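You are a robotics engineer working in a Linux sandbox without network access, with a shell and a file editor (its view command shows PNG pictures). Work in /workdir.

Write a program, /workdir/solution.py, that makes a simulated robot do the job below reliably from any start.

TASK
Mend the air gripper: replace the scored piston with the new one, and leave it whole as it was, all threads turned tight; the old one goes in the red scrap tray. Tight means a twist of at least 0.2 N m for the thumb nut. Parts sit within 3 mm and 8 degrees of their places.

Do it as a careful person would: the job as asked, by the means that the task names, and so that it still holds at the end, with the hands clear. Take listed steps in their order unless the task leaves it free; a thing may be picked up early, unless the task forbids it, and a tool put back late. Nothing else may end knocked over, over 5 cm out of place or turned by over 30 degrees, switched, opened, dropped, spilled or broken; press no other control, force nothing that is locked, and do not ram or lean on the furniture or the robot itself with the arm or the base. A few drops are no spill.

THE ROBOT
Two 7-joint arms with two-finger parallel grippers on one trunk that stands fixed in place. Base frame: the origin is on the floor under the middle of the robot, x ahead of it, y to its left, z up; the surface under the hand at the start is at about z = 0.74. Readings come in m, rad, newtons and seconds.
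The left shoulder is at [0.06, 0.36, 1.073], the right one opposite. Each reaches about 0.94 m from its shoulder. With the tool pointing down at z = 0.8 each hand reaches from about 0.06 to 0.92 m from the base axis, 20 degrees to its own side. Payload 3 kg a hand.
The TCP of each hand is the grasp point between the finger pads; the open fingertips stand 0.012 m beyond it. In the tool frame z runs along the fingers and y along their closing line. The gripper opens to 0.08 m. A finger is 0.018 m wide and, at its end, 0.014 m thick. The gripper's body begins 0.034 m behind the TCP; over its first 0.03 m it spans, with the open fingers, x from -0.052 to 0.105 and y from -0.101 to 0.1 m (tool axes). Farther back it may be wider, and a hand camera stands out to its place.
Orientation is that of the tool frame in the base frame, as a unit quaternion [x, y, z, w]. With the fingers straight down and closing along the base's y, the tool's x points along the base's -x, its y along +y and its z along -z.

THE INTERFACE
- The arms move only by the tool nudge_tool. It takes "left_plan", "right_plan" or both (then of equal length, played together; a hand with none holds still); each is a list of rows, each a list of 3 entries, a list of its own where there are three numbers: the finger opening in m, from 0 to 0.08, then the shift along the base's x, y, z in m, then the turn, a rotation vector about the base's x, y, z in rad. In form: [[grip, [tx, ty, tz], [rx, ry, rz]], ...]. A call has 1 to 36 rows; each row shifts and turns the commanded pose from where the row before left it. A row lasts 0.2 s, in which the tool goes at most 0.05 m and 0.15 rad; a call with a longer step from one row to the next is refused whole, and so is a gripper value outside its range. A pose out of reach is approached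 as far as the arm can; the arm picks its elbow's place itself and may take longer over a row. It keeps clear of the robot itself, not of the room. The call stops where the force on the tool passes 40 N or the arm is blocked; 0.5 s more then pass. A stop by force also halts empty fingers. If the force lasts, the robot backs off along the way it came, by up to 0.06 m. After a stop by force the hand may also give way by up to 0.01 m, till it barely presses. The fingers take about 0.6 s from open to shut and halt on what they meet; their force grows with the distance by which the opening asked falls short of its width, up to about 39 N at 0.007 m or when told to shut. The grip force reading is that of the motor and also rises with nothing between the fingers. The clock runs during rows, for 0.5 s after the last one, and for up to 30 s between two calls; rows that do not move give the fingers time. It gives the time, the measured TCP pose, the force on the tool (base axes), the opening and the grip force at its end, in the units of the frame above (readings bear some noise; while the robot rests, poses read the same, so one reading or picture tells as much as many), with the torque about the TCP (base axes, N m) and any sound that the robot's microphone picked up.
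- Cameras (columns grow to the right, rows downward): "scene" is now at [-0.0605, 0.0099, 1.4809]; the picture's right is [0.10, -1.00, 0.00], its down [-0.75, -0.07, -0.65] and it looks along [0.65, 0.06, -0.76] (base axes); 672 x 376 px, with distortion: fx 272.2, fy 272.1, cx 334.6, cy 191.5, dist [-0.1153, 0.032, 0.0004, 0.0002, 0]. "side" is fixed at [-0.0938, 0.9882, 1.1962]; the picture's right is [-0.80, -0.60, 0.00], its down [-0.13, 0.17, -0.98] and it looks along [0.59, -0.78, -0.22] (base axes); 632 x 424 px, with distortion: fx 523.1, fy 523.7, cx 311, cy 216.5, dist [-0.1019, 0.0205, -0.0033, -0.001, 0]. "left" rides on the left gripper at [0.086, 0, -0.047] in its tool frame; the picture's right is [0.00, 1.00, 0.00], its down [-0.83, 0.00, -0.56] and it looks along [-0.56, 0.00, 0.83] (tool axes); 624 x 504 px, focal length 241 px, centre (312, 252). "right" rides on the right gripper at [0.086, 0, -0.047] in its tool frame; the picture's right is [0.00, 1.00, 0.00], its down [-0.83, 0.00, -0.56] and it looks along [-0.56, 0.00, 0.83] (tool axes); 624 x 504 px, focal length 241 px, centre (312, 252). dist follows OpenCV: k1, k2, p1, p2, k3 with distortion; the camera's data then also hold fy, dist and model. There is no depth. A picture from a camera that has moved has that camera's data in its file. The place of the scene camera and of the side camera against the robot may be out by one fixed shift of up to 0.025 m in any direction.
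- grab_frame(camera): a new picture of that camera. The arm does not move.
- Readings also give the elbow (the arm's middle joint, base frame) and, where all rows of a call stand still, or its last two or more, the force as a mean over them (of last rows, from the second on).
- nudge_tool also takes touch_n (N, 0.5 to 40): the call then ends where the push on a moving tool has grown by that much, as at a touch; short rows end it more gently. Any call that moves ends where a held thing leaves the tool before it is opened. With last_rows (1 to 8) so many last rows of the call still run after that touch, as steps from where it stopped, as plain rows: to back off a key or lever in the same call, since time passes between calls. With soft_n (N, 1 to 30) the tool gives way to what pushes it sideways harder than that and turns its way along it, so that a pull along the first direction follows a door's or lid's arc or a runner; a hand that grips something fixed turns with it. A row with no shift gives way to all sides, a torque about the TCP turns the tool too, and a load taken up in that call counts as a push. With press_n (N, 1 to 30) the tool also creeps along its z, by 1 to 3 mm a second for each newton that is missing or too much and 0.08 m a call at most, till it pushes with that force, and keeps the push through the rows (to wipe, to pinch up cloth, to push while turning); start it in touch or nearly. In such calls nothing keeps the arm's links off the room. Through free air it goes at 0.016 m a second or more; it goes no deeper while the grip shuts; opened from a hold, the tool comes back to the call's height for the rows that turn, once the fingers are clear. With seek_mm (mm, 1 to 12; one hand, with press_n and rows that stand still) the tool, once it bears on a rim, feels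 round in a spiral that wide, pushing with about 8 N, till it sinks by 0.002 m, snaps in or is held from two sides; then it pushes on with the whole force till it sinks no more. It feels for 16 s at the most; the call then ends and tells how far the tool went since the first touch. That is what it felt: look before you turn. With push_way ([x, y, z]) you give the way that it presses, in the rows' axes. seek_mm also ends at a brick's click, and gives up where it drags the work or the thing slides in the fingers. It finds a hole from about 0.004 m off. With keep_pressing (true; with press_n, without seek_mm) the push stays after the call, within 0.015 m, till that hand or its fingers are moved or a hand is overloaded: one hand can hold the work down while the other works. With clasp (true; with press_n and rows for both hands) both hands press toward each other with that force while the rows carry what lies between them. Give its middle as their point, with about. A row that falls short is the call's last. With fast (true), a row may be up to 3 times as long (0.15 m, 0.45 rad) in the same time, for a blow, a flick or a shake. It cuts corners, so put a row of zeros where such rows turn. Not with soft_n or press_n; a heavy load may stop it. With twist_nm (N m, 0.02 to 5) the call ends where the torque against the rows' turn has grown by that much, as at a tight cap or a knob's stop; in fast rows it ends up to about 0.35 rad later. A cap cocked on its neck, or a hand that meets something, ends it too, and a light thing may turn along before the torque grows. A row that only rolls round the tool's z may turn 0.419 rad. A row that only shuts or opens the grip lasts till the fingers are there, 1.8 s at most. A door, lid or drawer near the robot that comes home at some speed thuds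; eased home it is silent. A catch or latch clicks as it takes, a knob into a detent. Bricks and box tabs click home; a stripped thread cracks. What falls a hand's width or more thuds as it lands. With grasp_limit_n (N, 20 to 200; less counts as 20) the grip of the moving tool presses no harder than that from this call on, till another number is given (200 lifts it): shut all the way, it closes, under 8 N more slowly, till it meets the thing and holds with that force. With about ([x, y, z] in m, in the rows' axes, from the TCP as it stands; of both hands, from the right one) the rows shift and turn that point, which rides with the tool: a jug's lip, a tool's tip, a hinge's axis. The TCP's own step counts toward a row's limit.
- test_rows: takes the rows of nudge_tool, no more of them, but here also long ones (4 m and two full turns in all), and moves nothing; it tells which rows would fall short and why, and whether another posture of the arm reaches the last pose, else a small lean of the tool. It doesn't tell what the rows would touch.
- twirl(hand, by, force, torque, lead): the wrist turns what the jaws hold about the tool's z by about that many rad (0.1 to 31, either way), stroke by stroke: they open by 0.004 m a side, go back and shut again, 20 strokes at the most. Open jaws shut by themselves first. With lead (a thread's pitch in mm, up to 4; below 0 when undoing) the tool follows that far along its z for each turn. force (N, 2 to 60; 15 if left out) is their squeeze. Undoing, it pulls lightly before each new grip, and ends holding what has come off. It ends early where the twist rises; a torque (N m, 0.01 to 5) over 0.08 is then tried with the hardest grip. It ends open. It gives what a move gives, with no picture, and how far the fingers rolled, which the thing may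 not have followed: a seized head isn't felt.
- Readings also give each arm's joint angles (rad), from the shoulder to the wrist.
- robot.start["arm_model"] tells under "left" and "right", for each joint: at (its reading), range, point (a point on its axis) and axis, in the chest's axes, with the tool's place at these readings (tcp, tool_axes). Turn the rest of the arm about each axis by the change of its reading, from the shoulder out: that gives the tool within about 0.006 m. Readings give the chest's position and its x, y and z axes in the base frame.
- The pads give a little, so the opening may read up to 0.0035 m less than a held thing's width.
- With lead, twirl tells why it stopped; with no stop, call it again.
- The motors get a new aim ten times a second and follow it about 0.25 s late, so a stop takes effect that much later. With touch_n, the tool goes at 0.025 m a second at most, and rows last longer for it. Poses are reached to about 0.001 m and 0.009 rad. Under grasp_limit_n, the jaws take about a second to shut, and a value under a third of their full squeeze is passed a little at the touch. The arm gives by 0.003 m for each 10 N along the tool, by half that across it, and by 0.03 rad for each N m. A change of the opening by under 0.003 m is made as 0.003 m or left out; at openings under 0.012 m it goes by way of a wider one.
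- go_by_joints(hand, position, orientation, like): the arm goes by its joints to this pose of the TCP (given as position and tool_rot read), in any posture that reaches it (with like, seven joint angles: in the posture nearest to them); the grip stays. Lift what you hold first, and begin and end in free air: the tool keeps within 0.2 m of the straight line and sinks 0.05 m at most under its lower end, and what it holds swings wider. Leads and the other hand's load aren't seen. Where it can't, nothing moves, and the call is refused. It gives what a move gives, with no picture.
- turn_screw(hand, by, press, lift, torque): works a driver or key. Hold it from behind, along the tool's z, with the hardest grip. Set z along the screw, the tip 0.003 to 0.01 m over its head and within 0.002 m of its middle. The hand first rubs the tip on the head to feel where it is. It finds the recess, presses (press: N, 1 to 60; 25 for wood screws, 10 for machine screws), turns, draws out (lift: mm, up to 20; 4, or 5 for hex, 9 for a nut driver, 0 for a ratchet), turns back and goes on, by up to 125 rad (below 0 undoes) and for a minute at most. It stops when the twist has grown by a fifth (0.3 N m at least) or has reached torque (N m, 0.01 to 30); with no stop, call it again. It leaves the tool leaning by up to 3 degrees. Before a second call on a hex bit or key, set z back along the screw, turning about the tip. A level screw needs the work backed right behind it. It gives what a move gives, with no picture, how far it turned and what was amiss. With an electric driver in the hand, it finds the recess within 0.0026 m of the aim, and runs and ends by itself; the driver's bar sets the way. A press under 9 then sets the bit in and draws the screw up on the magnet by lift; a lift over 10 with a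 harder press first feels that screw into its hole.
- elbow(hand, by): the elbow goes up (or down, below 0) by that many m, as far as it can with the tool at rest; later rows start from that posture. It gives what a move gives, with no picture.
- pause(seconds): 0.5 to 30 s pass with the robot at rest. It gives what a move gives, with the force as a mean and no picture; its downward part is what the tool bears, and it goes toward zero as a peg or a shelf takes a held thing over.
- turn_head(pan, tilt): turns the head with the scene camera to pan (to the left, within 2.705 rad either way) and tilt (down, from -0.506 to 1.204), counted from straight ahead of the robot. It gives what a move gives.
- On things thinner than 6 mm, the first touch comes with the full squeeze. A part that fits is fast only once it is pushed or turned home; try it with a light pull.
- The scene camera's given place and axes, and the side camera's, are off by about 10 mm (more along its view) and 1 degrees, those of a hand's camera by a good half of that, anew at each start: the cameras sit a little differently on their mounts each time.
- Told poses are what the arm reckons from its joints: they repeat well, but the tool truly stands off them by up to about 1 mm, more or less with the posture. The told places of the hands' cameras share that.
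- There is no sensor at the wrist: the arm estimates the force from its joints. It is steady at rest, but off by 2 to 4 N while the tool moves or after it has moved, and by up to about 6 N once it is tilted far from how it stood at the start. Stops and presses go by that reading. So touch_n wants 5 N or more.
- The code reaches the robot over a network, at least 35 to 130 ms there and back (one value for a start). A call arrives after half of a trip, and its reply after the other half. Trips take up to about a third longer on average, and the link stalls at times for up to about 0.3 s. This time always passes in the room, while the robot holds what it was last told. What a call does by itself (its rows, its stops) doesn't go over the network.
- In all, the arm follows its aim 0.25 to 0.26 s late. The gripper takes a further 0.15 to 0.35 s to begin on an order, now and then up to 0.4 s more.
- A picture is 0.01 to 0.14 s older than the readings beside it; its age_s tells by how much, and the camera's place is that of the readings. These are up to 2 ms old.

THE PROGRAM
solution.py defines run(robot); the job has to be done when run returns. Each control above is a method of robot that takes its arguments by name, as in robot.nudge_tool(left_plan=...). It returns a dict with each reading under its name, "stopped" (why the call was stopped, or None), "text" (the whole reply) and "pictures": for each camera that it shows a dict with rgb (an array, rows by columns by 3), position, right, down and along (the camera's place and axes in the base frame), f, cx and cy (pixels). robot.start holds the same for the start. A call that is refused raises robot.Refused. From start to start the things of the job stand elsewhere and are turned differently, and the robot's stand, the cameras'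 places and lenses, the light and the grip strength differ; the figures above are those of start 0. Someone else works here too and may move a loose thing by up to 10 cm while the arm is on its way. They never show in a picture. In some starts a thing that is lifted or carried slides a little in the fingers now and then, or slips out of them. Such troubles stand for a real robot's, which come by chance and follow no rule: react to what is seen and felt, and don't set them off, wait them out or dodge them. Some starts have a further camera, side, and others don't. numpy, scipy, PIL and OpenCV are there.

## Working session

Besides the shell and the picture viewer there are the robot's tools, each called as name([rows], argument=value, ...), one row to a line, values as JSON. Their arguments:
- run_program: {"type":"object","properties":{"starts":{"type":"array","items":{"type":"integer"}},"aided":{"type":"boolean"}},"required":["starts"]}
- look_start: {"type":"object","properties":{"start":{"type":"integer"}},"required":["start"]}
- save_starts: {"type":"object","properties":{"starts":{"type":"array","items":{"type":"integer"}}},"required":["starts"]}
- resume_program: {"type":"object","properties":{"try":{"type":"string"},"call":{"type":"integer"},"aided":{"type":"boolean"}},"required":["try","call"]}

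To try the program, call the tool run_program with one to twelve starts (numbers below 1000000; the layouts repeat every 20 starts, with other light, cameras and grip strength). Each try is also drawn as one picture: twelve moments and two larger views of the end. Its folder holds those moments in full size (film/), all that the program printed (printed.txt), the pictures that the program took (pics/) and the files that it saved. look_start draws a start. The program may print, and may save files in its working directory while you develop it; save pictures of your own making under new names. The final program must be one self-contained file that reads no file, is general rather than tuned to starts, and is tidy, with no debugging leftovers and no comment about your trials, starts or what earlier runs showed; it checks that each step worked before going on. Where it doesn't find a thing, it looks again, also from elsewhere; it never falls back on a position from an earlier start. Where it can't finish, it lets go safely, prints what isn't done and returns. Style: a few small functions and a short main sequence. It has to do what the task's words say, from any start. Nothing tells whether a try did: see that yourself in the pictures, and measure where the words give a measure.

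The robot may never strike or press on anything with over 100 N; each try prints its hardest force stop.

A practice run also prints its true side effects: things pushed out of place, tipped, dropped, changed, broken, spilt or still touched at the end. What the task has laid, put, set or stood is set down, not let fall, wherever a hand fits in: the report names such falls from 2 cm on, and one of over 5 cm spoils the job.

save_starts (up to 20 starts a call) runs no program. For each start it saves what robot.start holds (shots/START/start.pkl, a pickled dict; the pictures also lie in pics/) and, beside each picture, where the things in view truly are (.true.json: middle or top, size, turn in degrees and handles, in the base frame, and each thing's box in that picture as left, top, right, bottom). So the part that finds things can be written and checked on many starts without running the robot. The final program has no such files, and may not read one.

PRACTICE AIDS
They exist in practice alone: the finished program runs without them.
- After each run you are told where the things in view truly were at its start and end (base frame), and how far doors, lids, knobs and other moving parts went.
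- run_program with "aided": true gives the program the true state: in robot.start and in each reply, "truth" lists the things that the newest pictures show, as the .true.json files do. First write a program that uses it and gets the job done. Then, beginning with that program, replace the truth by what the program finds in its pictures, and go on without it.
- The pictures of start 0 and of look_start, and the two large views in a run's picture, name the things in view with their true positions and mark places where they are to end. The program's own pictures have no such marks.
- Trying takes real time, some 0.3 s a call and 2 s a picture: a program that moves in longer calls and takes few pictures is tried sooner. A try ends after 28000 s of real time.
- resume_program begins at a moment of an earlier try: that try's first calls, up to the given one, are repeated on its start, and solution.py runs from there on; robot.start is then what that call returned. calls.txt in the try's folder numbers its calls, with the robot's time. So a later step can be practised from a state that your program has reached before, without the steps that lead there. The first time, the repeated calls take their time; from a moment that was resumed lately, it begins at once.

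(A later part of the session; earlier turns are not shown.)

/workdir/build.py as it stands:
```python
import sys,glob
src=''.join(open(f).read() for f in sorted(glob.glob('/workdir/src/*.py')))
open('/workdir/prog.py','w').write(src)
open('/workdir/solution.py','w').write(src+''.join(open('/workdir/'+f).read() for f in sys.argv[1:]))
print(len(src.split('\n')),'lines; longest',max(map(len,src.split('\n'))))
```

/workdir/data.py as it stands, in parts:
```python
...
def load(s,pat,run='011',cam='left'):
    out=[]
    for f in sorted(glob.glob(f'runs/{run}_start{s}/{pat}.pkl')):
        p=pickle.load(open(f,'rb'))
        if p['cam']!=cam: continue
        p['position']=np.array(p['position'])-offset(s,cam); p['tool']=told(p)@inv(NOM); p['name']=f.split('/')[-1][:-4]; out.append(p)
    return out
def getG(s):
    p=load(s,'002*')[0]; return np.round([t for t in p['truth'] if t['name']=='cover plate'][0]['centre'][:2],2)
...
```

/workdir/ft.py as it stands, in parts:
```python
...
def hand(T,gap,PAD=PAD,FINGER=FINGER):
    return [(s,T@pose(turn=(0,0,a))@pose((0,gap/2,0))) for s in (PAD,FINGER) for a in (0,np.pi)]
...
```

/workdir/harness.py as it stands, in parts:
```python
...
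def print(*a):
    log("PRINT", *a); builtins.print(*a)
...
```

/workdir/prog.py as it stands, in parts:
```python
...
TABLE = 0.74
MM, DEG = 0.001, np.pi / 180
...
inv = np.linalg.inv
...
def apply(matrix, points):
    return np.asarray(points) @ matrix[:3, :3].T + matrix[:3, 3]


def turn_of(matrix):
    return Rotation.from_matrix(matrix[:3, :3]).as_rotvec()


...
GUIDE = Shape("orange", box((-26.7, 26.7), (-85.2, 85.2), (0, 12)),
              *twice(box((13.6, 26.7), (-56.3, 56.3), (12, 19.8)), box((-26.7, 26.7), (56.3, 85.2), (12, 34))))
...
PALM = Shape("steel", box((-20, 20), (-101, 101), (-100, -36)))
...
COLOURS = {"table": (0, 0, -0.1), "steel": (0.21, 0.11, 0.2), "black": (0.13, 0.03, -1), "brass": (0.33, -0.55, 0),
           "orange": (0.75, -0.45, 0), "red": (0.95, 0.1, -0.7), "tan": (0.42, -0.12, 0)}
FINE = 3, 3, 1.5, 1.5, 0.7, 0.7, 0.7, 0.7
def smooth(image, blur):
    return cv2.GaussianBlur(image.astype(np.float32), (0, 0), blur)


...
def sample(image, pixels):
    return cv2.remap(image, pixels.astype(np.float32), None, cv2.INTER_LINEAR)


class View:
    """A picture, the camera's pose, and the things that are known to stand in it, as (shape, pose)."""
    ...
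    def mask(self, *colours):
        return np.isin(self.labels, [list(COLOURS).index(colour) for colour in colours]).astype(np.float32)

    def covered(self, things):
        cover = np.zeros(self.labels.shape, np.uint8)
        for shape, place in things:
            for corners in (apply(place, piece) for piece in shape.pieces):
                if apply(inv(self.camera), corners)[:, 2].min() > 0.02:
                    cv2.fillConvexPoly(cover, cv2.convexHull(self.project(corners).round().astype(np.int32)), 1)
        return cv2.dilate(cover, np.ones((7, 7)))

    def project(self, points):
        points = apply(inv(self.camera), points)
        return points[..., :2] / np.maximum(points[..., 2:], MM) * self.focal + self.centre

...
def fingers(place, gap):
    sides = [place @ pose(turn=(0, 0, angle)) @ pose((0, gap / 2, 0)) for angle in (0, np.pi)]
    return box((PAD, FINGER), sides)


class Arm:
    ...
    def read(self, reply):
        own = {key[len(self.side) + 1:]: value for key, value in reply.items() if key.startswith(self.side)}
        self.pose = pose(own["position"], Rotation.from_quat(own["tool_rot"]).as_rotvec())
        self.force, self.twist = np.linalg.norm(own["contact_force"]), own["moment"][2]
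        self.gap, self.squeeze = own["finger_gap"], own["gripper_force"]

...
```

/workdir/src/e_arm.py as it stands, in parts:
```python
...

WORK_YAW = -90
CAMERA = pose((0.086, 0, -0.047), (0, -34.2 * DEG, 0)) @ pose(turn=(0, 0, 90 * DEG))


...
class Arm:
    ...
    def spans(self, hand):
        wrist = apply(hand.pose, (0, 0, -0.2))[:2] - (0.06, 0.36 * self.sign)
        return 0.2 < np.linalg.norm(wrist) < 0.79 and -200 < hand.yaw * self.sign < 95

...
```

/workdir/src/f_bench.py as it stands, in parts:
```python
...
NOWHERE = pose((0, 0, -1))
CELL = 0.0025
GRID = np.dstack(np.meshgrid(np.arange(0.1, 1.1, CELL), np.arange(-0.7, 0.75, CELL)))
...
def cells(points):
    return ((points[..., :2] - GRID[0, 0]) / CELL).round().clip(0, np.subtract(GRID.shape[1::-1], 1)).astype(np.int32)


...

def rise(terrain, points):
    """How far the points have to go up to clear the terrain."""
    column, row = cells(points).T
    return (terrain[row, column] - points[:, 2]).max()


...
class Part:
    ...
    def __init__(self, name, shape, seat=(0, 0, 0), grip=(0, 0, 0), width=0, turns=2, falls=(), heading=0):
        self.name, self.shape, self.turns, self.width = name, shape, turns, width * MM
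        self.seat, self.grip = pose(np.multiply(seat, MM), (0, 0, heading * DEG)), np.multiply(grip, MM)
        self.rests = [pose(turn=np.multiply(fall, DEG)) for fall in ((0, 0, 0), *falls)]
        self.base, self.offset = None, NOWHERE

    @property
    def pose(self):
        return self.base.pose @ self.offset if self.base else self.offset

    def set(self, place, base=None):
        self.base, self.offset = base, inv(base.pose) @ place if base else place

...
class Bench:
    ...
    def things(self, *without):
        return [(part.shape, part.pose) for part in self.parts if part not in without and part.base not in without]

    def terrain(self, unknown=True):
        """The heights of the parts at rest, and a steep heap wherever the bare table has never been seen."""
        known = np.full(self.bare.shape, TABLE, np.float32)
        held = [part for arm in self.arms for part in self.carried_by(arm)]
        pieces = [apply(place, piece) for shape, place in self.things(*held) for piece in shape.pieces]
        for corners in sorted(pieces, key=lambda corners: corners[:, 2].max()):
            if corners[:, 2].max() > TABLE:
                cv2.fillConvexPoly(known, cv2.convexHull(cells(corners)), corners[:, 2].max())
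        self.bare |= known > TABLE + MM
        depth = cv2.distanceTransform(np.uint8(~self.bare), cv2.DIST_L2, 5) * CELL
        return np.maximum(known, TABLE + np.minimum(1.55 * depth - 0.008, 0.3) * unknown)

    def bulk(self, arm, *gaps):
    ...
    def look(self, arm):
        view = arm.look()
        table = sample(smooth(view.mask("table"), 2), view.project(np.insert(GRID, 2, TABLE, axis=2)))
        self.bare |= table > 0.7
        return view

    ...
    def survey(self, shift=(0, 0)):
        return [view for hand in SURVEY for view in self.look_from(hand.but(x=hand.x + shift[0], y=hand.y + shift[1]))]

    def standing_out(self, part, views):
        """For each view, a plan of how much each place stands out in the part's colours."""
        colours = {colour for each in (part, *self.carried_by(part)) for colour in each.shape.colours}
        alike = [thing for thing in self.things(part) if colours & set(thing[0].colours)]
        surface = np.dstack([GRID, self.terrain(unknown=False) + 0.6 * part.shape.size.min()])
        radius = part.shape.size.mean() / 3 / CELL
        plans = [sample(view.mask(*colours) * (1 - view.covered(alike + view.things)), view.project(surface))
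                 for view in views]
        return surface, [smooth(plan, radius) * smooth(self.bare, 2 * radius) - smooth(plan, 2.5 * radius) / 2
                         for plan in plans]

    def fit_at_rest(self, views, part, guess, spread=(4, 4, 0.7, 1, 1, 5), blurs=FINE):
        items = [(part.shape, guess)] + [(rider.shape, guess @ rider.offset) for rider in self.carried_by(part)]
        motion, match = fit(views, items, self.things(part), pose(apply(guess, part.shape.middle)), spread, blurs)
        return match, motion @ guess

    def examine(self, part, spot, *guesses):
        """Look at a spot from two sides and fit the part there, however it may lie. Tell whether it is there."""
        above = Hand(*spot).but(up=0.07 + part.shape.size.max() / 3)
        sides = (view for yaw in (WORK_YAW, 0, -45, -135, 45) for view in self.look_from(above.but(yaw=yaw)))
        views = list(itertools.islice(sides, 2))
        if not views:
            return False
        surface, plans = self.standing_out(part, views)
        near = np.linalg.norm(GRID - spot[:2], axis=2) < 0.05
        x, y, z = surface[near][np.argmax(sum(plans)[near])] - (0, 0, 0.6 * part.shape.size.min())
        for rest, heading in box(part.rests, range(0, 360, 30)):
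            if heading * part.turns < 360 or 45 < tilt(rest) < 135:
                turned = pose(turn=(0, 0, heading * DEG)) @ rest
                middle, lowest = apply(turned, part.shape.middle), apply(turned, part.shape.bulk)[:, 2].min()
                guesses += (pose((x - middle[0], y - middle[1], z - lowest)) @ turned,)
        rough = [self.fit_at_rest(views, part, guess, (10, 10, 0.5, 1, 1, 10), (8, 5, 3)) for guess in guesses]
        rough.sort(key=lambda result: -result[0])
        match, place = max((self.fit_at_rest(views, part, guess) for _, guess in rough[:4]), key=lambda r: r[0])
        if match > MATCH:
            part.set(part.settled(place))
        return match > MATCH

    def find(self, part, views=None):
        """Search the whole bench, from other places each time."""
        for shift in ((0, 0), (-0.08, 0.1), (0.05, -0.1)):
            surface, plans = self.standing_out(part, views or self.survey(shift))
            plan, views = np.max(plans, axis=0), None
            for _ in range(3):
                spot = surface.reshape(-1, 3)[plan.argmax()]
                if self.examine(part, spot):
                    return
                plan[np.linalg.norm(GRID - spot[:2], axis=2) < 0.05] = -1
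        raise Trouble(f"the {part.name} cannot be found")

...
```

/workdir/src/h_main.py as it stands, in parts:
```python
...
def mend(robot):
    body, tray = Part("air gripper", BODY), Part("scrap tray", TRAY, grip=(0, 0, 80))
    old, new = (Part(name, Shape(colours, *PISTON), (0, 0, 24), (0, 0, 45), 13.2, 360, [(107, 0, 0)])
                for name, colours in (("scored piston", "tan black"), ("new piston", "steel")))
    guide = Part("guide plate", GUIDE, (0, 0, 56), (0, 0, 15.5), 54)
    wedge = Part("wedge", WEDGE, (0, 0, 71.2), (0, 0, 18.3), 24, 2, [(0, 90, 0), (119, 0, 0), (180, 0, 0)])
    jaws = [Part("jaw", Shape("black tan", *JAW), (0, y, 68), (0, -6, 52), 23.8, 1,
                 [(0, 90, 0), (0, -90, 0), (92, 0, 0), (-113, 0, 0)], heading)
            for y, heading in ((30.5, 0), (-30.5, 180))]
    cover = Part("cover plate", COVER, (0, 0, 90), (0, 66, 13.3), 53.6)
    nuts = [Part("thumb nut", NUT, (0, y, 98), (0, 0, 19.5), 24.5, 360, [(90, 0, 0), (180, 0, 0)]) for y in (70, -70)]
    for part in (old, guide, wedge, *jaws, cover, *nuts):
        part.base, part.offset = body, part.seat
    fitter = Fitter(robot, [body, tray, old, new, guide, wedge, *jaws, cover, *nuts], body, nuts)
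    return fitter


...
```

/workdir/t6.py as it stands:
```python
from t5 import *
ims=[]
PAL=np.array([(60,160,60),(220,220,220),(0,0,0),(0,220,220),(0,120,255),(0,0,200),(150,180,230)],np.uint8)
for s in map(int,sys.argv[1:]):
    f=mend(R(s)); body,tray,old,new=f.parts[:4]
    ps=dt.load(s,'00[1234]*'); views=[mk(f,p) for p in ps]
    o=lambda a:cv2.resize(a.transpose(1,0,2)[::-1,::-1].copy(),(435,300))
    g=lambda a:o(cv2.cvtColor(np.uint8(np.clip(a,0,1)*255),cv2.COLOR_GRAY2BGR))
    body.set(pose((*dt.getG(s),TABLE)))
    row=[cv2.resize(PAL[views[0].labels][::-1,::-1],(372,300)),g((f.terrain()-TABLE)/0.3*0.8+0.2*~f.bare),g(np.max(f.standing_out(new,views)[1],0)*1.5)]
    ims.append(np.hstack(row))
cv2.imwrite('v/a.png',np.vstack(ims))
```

View /workdir/v/a.png

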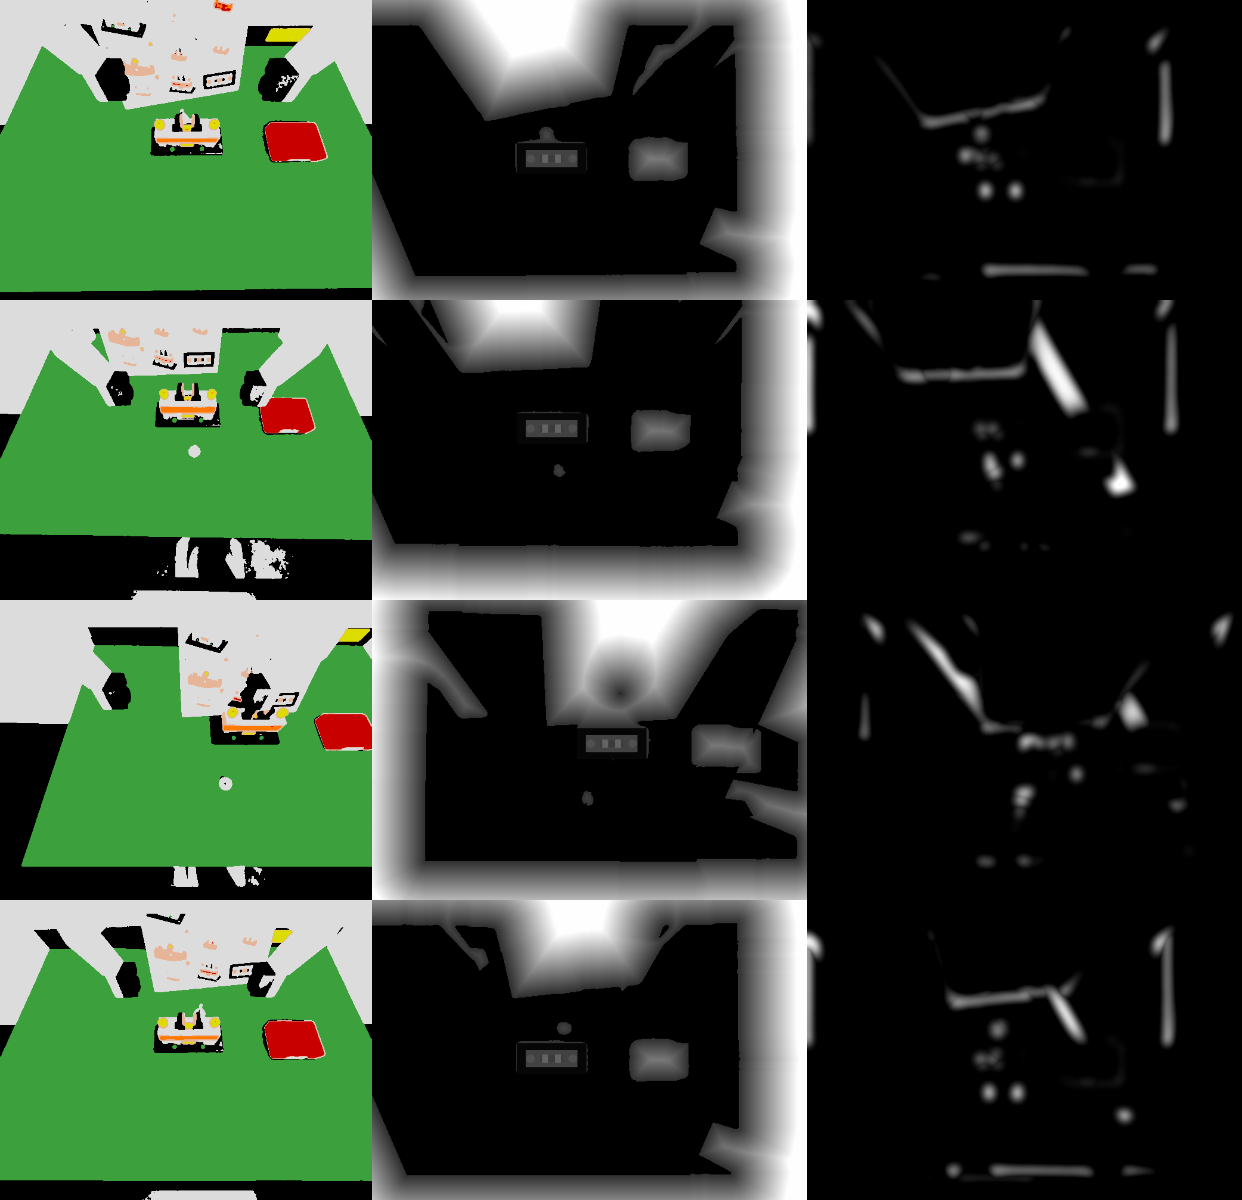

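```bash
cd /workdir; cat > sub.py <<'E'
def sub(p,a,b):
    p='/workdir/src/'+p if '/' not in p else p
    s=open(p).read(); assert s.count(a)==1,(p,s.count(a),a); open(p,'w').write(s.replace(a,b))
def between(p,a,z,b):
    p='/workdir/src/'+p if '/' not in p else p
    s=open(p).read(); i=s.index(a); j=s.index(z,i); open(p,'w').write(s[:i]+b+s[j:])
E
python3 - <<'E'
from sub import *
sub('d_see.py','''            for corners in (apply(place, piece) for piece in shape.pieces):
                if apply(inv(self.camera), corners)[:, 2].min() > 0.02:
                    cv2.fillConvexPoly(cover, cv2.convexHull(self.project(corners).round().astype(np.int32)), 1)
''','''            for piece in shape.pieces if place is not NOWHERE else ():
                cv2.fillConvexPoly(cover, cv2.convexHull(np.int32(self.project(apply(place, piece)))), 1)
''')
sub('d_see.py','"tan": (0.42, -0.12, 0)}','"tan": (0.42, -0.12, 0), "blue": (-0.5, 0.35, 0)}')
sub('d_see.py',' if place is not NOWHERE else ()','')
sub('f_bench.py','''        return [(part.shape, part.pose) for part in self.parts if part not in without and part.base not in without]
''','''        return [(part.shape, part.pose) for part in self.parts
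                if part not in without and part.base not in without and part.pose[2, 3] > 0]
''')
sub('f_bench.py','''            if corners[:, 2].max() > TABLE:
                cv2.fillConvexPoly(known, cv2.convexHull(cells(corners)), corners[:, 2].max())
        self.bare |= known > TABLE + MM
        depth = cv2.distanceTransform(np.uint8(~self.bare), cv2.DIST_L2, 5) * CELL
        return np.maximum(known, TABLE + np.minimum(1.55 * depth - 0.008, 0.3) * unknown)
''','''            cv2.fillConvexPoly(known, cv2.convexHull(cells(corners)), corners[:, 2].max())
        self.bare |= known > TABLE + MM
        return np.maximum(known, TABLE + np.minimum(1.55 * depth(~self.bare) - 0.008, 0.3) * unknown)
''')
sub('f_bench.py','''def rise(''','''def depth(region):
    return cv2.distanceTransform(np.uint8(region), cv2.DIST_L2, 5) * CELL


def rise(''')
between('f_bench.py','    def standing_out','    def fit_at_rest','''    def standing_out(self, part, views):
        """A plan of how much each place stands out in the part's colours, as a patch of about its size."""
        alike = [thing for thing in self.things(part) if set(part.colours) & set(thing[0].colours)]
        surface, hits, sights = np.dstack([GRID, self.terrain(unknown=False) + part.height]), 0, 0.2
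        for view in views:
            pixels, hit = view.project(surface), view.mask(*part.colours) * (1 - view.covered(alike + view.things))
            hits += sample(hit, pixels)
            sights += sample(np.maximum(hit, 1 - view.covered(self.things(part) + view.things)), pixels)
        radius = part.shape.size.mean() / 3
        too_big = depth(depth(~self.bare) < 3 * radius) < 3 * radius + 0.01
        plan = hits / sights * ~too_big
        return smooth(plan, radius / CELL) - smooth(plan, 3 * radius / CELL)

''')
sub('f_bench.py','''        surface, plans = self.standing_out(part, views)
        near = np.linalg.norm(GRID - spot[:2], axis=2) < 0.05
        x, y, z = surface[near][np.argmax(sum(plans)[near])] - (0, 0, 0.6 * part.shape.size.min())
''','''        x, y, z = self.peak(self.standing_out(part, views) * (np.linalg.norm(GRID - spot[:2], axis=2) < 0.05))
''')
sub('f_bench.py','''            surface, plans = self.standing_out(part, views or self.survey(shift))
            plan, views = np.max(plans, axis=0), None
            for _ in range(3):
                spot = surface.reshape(-1, 3)[plan.argmax()]
''','''            plan, views = self.standing_out(part, views or self.survey(shift)), None
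            for _ in range(3):
                spot = self.peak(plan) + (0, 0, part.height)
''')
sub('f_bench.py','''    def fit_at_rest''','''    def peak(self, plan):
        return np.dstack([GRID, self.terrain(unknown=False)]).reshape(-1, 3)[plan.argmax()]

    def fit_at_rest''')
sub('f_bench.py','''        self.base, self.offset = None, NOWHERE
''','''        self.colours, self.height = shape.colours, shape.size.min() / 3  # what to search for, and how high up
        self.base, self.offset = None, NOWHERE
''')
sub('h_main.py','''    for part in (old, guide''','''    body.colours, body.height = GUIDE.colours, 0.07
    for part in (old, guide''')
E
python3 build.py harness.py
cat > t5.py <<'E'
from prog import *
import data as dt, pickle, time, sys
np.set_printoptions(precision=2,suppress=True,linewidth=200)
class R:
    def __init__(s,n): s.start=pickle.load(open(f'shots/{n}/start.pkl','rb'))
def mk(f,p):
    a=f.arms[0]; v=View(p,p['tool']@a.mount,[(PALM,p['tool']),*fingers(p['tool'],p['gap'])]); a.look=lambda:v; return f.look(a)
if __name__=='__main__':
  for s in dt.S:
    t0=time.time(); f=mend(R(s)); body,tray,old,new=f.parts[:4]
    ps=dt.load(s,'00[1234]*'); views=[mk(f,p) for p in ps]; tr={t['name']:t['centre'] for p in ps[::-1] for t in p['truth'] if 'centre' in t}
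    out=[]
    for part,n,vs in ((body,'cover plate',views[:1]),(tray,'red scrap tray',views[:1]),(new,'new piston',views)):
        pl=f.standing_out(part,vs); r=[]; sp0=f.peak(pl)
        for k in range(2):
            sp=f.peak(pl); r.append(f"{pl.max():.2f} d={np.linalg.norm(sp[:2]-tr.get(n,[0,0])[:2])*1000:.0f}"); pl[np.linalg.norm(GRID-sp[:2],axis=2)<0.05]=-1
        out.append(', '.join(r))
        if part is body:
            f.look_from=lambda h,it=iter(views[1:3]):[next(it)]
            t1=time.time(); ok=f.examine(body,sp0); out.append(f"{ok} {(body.pose[:2,3]-dt.getG(s))*1000} {turn_of(body.pose)[2]/DEG:.1f} {time.time()-t1:.1f}s")
            body.set(pose((*dt.getG(s),TABLE)))
    print(s,' | '.join(out),round(time.time()-t0,1))
E
timeout 550 python3 t5.py
sed -i 's/np.max(f.standing_out(new,views)\[1\],0)\*1.5/f.standing_out(new,views)*3/; s/(150,180,230)\]/(150,180,230),(255,0,0)]/; s/cv2.resize(PAL\[views\[0\].labels\]/cv2.resize((PAL[views[0].labels]\/\/(1+views[0].covered(views[0].things))[...,None])/' t6.py; timeout 100 python3 t6.py 0 6 14
```

```text
811 lines; longest 119
0 0.05 d=25, 0.04 d=57 | True [1.02 0.91] 0.3 5.9s | 0.54 d=11, 0.46 d=43 | 0.39 d=3, 0.27 d=679 6.8
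2 0.10 d=23, 0.08 d=52 | True [ 1.57 -1.21] -0.2 5.8s | 0.54 d=30, 0.48 d=21 | 0.45 d=1, 0.39 d=818 6.7
3 0.04 d=25, 0.03 d=57 | True [1.71 0.4 ] 0.3 5.7s | 0.54 d=15, 0.46 d=58 | 0.46 d=2, 0.26 d=445 6.5
5 0.07 d=25, 0.06 d=55 | True [ 0.78 -0.64] -0.4 5.5s | 0.53 d=19, 0.48 d=33 | 0.46 d=2, 0.22 d=863 6.3
6 0.07 d=29, 0.06 d=52 | True [ 0.58 -0.5 ] 0.0 5.8s | 0.53 d=11, 0.47 d=59 | 0.44 d=2, 0.41 d=906 6.6
8 0.04 d=25, 0.03 d=55 | True [-0.44 -1.77] -0.2 6.1s | 0.53 d=16, 0.48 d=65 | 0.42 d=3, 0.42 d=564 6.9
10 0.05 d=30, 0.04 d=55 | True [-0.94  0.48] -0.1 6.1s | 0.54 d=10, 0.47 d=40 | 0.44 d=5, 0.39 d=357 6.9
13 0.07 d=25, 0.05 d=50 | True [1.42 0.6 ] 0.3 6.0s | 0.53 d=14, 0.47 d=41 | 0.44 d=2, 0.42 d=542 6.8
14 0.05 d=25, 0.04 d=59 | True [ 1.09 -0.52] 0.1 6.1s | 0.54 d=13, 0.46 d=61 | 0.41 d=3, 0.23 d=637 7.0
15 0.04 d=27, 0.04 d=56 | True [ 0.2  -0.13] 0.1 5.9s | 0.53 d=13, 0.47 d=61 | 0.43 d=1, 0.39 d=645 6.7
17 0.05 d=24, 0.04 d=44 | True [ 2.88 -1.06] 0.0 6.5s | 0.54 d=15, 0.47 d=60 | 0.42 d=2, 0.41 d=983 7.3
19 0.04 d=24, 0.03 d=47 | True [ 3.08 -1.68] -0.3 6.9s | 0.53 d=18, 0.47 d=63 | 0.45 d=2, 0.29 d=569 7.8
```

View /workdir/v/a.png

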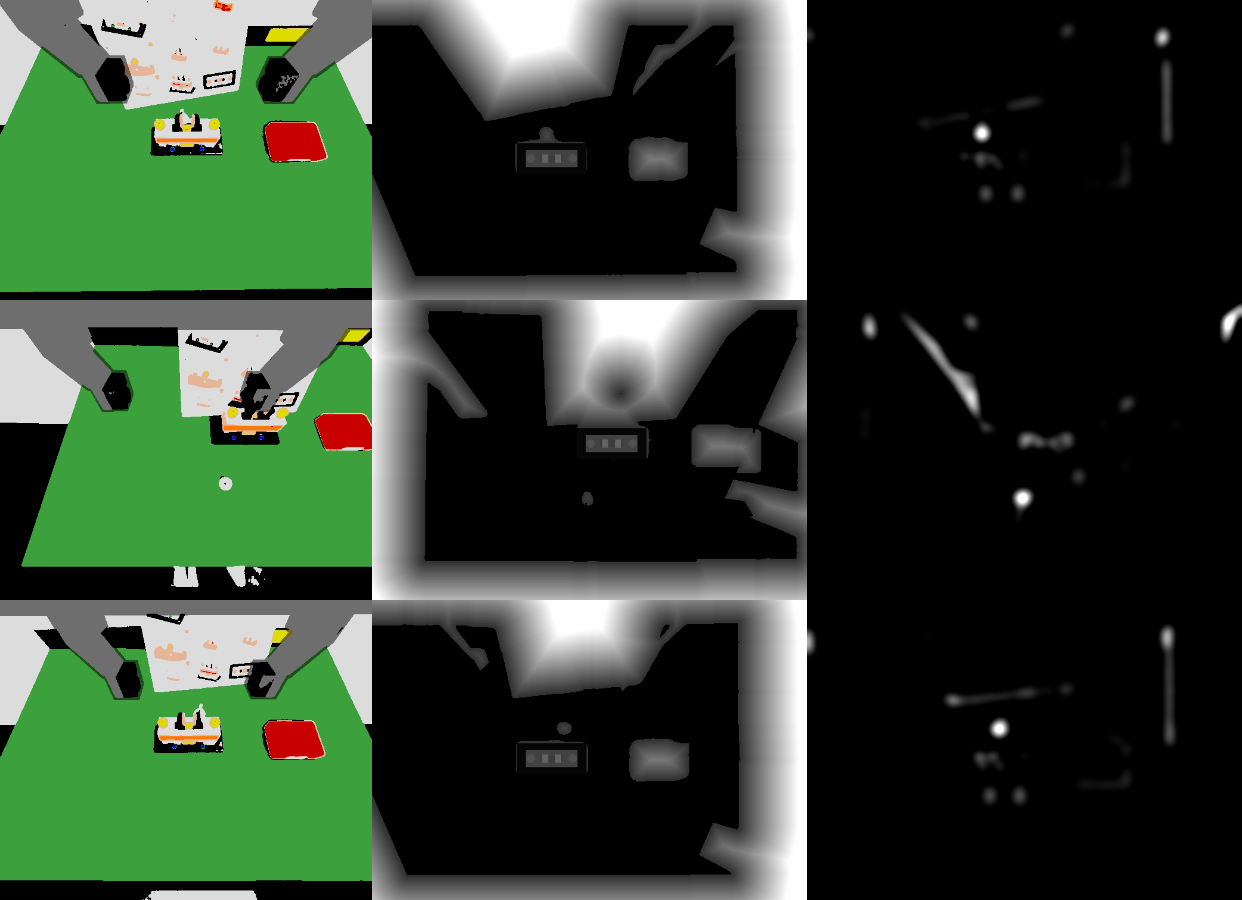

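```bash
cd /workdir; cat > t7.py <<'E'
from t5 import *
f=mend(R(6)); ims=[]
for p in dt.load(6,'00[1234]*'):
    v=mk(f,p); g=smooth(v.mask('table'),2)>0.7
    im=(255*(v.rgb[:,:,::-1]/255.)**0.6).astype(np.uint8); e=cv2.morphologyEx(np.uint8(g),cv2.MORPH_GRADIENT,np.ones((3,3)))>0; im[e]=(0,0,255); ims.append(im[::-1,::-1])
cv2.imwrite('v/a.png',np.vstack([np.hstack(ims[:2]),np.hstack(ims[2:])]))
E
timeout 100 python3 t7.py
```

```text
(no output)
```

View /workdir/v/a.png

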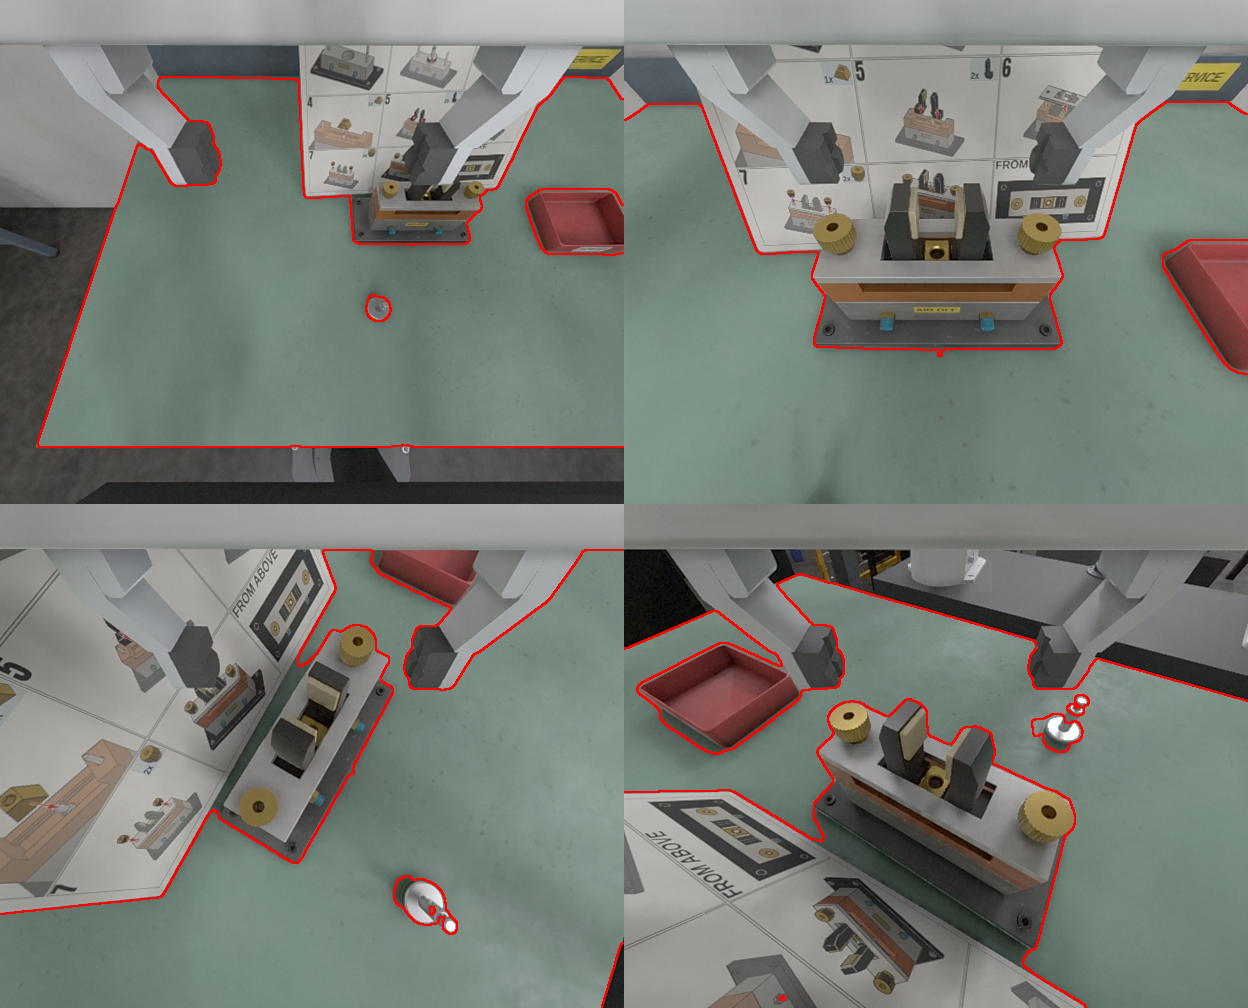

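```bash
cd /workdir; python3 - <<'E'
from sub import *
sub('f_bench.py','''        table = sample(smooth(view.mask("table"), 2), view.project(np.insert(GRID, 2, TABLE, axis=2)))
        self.bare |= table > 0.7
''','''        table = cv2.morphologyEx(smooth(view.mask("table"), 2), cv2.MORPH_OPEN, np.ones((9, 9)))
        self.bare |= sample(table, view.project(np.insert(GRID, 2, TABLE, axis=2))) > 0.6
''')
sub('f_bench.py','''        return smooth(plan, radius / CELL) - smooth(plan, 3 * radius / CELL)
''','''        in_reach = np.linalg.norm(np.abs(GRID) - SHOULDER, axis=2) < REACH
        return (smooth(plan, radius / CELL) - smooth(plan, 3 * radius / CELL)) * in_reach
''')
sub('e_arm.py','WORK_YAW = -90\n','WORK_YAW = -90\nSHOULDER, REACH = (0.06, 0.36), 0.79\n')
sub('e_arm.py','''        wrist = apply(hand.pose, (0, 0, -0.2))[:2] - (0.06, 0.36 * self.sign)
        return 0.2 < np.linalg.norm(wrist) < 0.79 and''','''        wrist = apply(hand.pose, (0, 0, -0.2))[:2] * (1, self.sign)
        return 0.2 < np.linalg.norm(wrist - SHOULDER) < REACH and''')
E
python3 build.py harness.py
```

```text
813 lines; longest 119
```

run_program(starts=[0,15,6], aided=true)

```text
start 0: the program ran to its end; ended at 1183 s after 875 calls; force stops 2, the hardest at 40 N; side effects: none; picture: runs/014_start0/film.png
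truly, at the start (base frame, m): new piston middle [0.652, 0.164, 0.77], turned 118.0 degrees; guide plate middle [0.57, 0.15, 0.813], turned -90.0 degrees; brass wedge middle [0.57, 0.15, 0.82], turned -90.0 degrees; gripper jaw middle [0.57, 0.119, 0.847], turned -90.0 degrees; gripper jaw middle [0.57, 0.181, 0.847], turned 90.0 degrees; cover plate middle [0.57, 0.15, 0.834], turned -90.0 degrees; thumb nut middle [0.57, 0.22, 0.848], turned -90.0 degrees; thumb nut middle [0.57, 0.08, 0.848], turned -90.0 degrees; scrap top [0.56, -0.19, 0.744], turned -90.0 degrees; red scrap tray middle [0.56, -0.19, 0.757], turned -90.0 degrees
truly, at the end (base frame, m): new piston middle [0.57, -0.086, 0.766], turned 162.0 degrees; guide plate middle [0.39, -0.021, 0.757], turned -90.0 degrees; brass wedge middle [0.39, -0.021, 0.761], turned -90.0 degrees; gripper jaw middle [0.42, 0.113, 0.779], turned -90.0 degrees; gripper jaw middle [0.41, 0.186, 0.779], turned 90.0 degrees; cover plate middle [0.47, 0.233, 0.744], turned -90.0 degrees; thumb nut middle [0.57, 0.309, 0.75], turned -90.0 degrees; thumb nut middle [0.47, 0.009, 0.75], turned -90.0 degrees; scored piston middle [0.56, -0.19, 0.774], turned -89.0 degrees; scrap top [0.56, -0.191, 0.744], turned -90.0 degrees
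Trying again: something is in the way under the new piston.
Trying again: something is in the way under the new piston.
Trying again: there is no room to grasp the new piston.
Trying again: the new piston cannot be found.
Trying again: there is no room to grasp the new piston.
Trying again: the left hand was stopped on its way.
Trying again: the left hand was stopped on its way.
The air gripper is not mended: the new piston is not in its place.

start 15: the program ran to its end; ended at 1265 s after 1008 calls; force stops 0; side effects: none; picture: runs/014_start15/film.png
truly, at the start (base frame, m): new piston middle [0.422, 0.058, 0.77], turned 113.0 degrees; guide plate middle [0.57, 0.05, 0.813], turned -90.0 degrees; brass wedge middle [0.57, 0.05, 0.82], turned -90.0 degrees; gripper jaw middle [0.57, 0.019, 0.847], turned -90.0 degrees; gripper jaw middle [0.57, 0.08, 0.847], turned 90.0 degrees; cover plate middle [0.57, 0.05, 0.834], turned -90.0 degrees; thumb nut middle [0.57, 0.12, 0.848], turned -90.0 degrees; thumb nut middle [0.57, -0.02, 0.848], turned -90.0 degrees; scrap top [0.56, -0.29, 0.744], turned -90.0 degrees; leaflet middle [0.781, 0.136, 0.873], turned -106.0 degrees; red scrap tray middle [0.56, -0.29, 0.757], turned -90.0 degrees
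truly, at the end (base frame, m): new piston middle [0.349, -0.094, 0.754], turned 48.0 degrees; guide plate middle [0.35, 0.119, 0.757], turned -90.0 degrees; brass wedge middle [0.35, 0.119, 0.761], turned -90.0 degrees; gripper jaw middle [0.42, -0.067, 0.779], turned -90.0 degrees; gripper jaw middle [0.42, -0.004, 0.779], turned 90.0 degrees; cover plate middle [0.47, 0.183, 0.744], turned -90.0 degrees; thumb nut middle [0.57, 0.208, 0.75], turned -92.0 degrees; thumb nut middle [0.456, -0.086, 0.75], turned -82.0 degrees; scored piston middle [0.56, -0.292, 0.774], turned -88.0 degrees; scrap top [0.56, -0.29, 0.744], turned -90.0 degrees
Trying again: something is in the way under the new piston.
Trying again: the new piston cannot be found.
Trying again: the new piston cannot be found.
Trying again: the new piston cannot be found.
The air gripper is not mended: the new piston is not in its place.

start 6: the program ran to its end; ended at 1016 s after 773 calls; force stops 0; side effects: none; picture: runs/014_start6/film.png
truly, at the start (base frame, m): new piston middle [0.439, 0.031, 0.77], turned -68.0 degrees; guide plate middle [0.62, -0.05, 0.813], turned -90.0 degrees; brass wedge middle [0.62, -0.05, 0.82], turned -90.0 degrees; gripper jaw middle [0.62, -0.081, 0.847], turned -90.0 degrees; gripper jaw middle [0.62, -0.019, 0.847], turned 90.0 degrees; cover plate middle [0.62, -0.05, 0.834], turned -90.0 degrees; thumb nut middle [0.62, 0.02, 0.848], turned -90.0 degrees; thumb nut middle [0.62, -0.12, 0.848], turned -90.0 degrees; scrap top [0.61, -0.39, 0.744], turned -90.0 degrees; leaflet middle [0.787, -0.041, 0.873], turned -87.0 degrees; red scrap tray middle [0.61, -0.39, 0.757], turned -90.0 degrees
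truly, at the end (base frame, m): new piston middle [0.534, -0.037, 0.77], turned -80.0 degrees; guide plate middle [0.381, -0.109, 0.757], turned -90.0 degrees; brass wedge middle [0.381, -0.109, 0.761], turned -90.0 degrees; gripper jaw middle [0.54, -0.196, 0.779], turned -90.0 degrees; gripper jaw middle [0.479, -0.044, 0.779], turned 90.0 degrees; cover plate middle [0.509, 0.085, 0.744], turned -90.0 degrees; thumb nut middle [0.59, 0.111, 0.75], turned -84.0 degrees; thumb nut middle [0.47, -0.121, 0.75], turned 72.0 degrees; scored piston middle [0.609, -0.391, 0.774], turned -90.0 degrees; scrap top [0.61, -0.39, 0.744], turned -90.0 degrees; red scrap tray middle [0.61, -0.39, 0.757], turned -90.0 degrees
Trying again: the left hand was stopped on its way.
Trying again: something is in the way under the new piston.
Trying again: the left hand was stopped on its way.
The air gripper is not mended: the new piston is not in its place.
```

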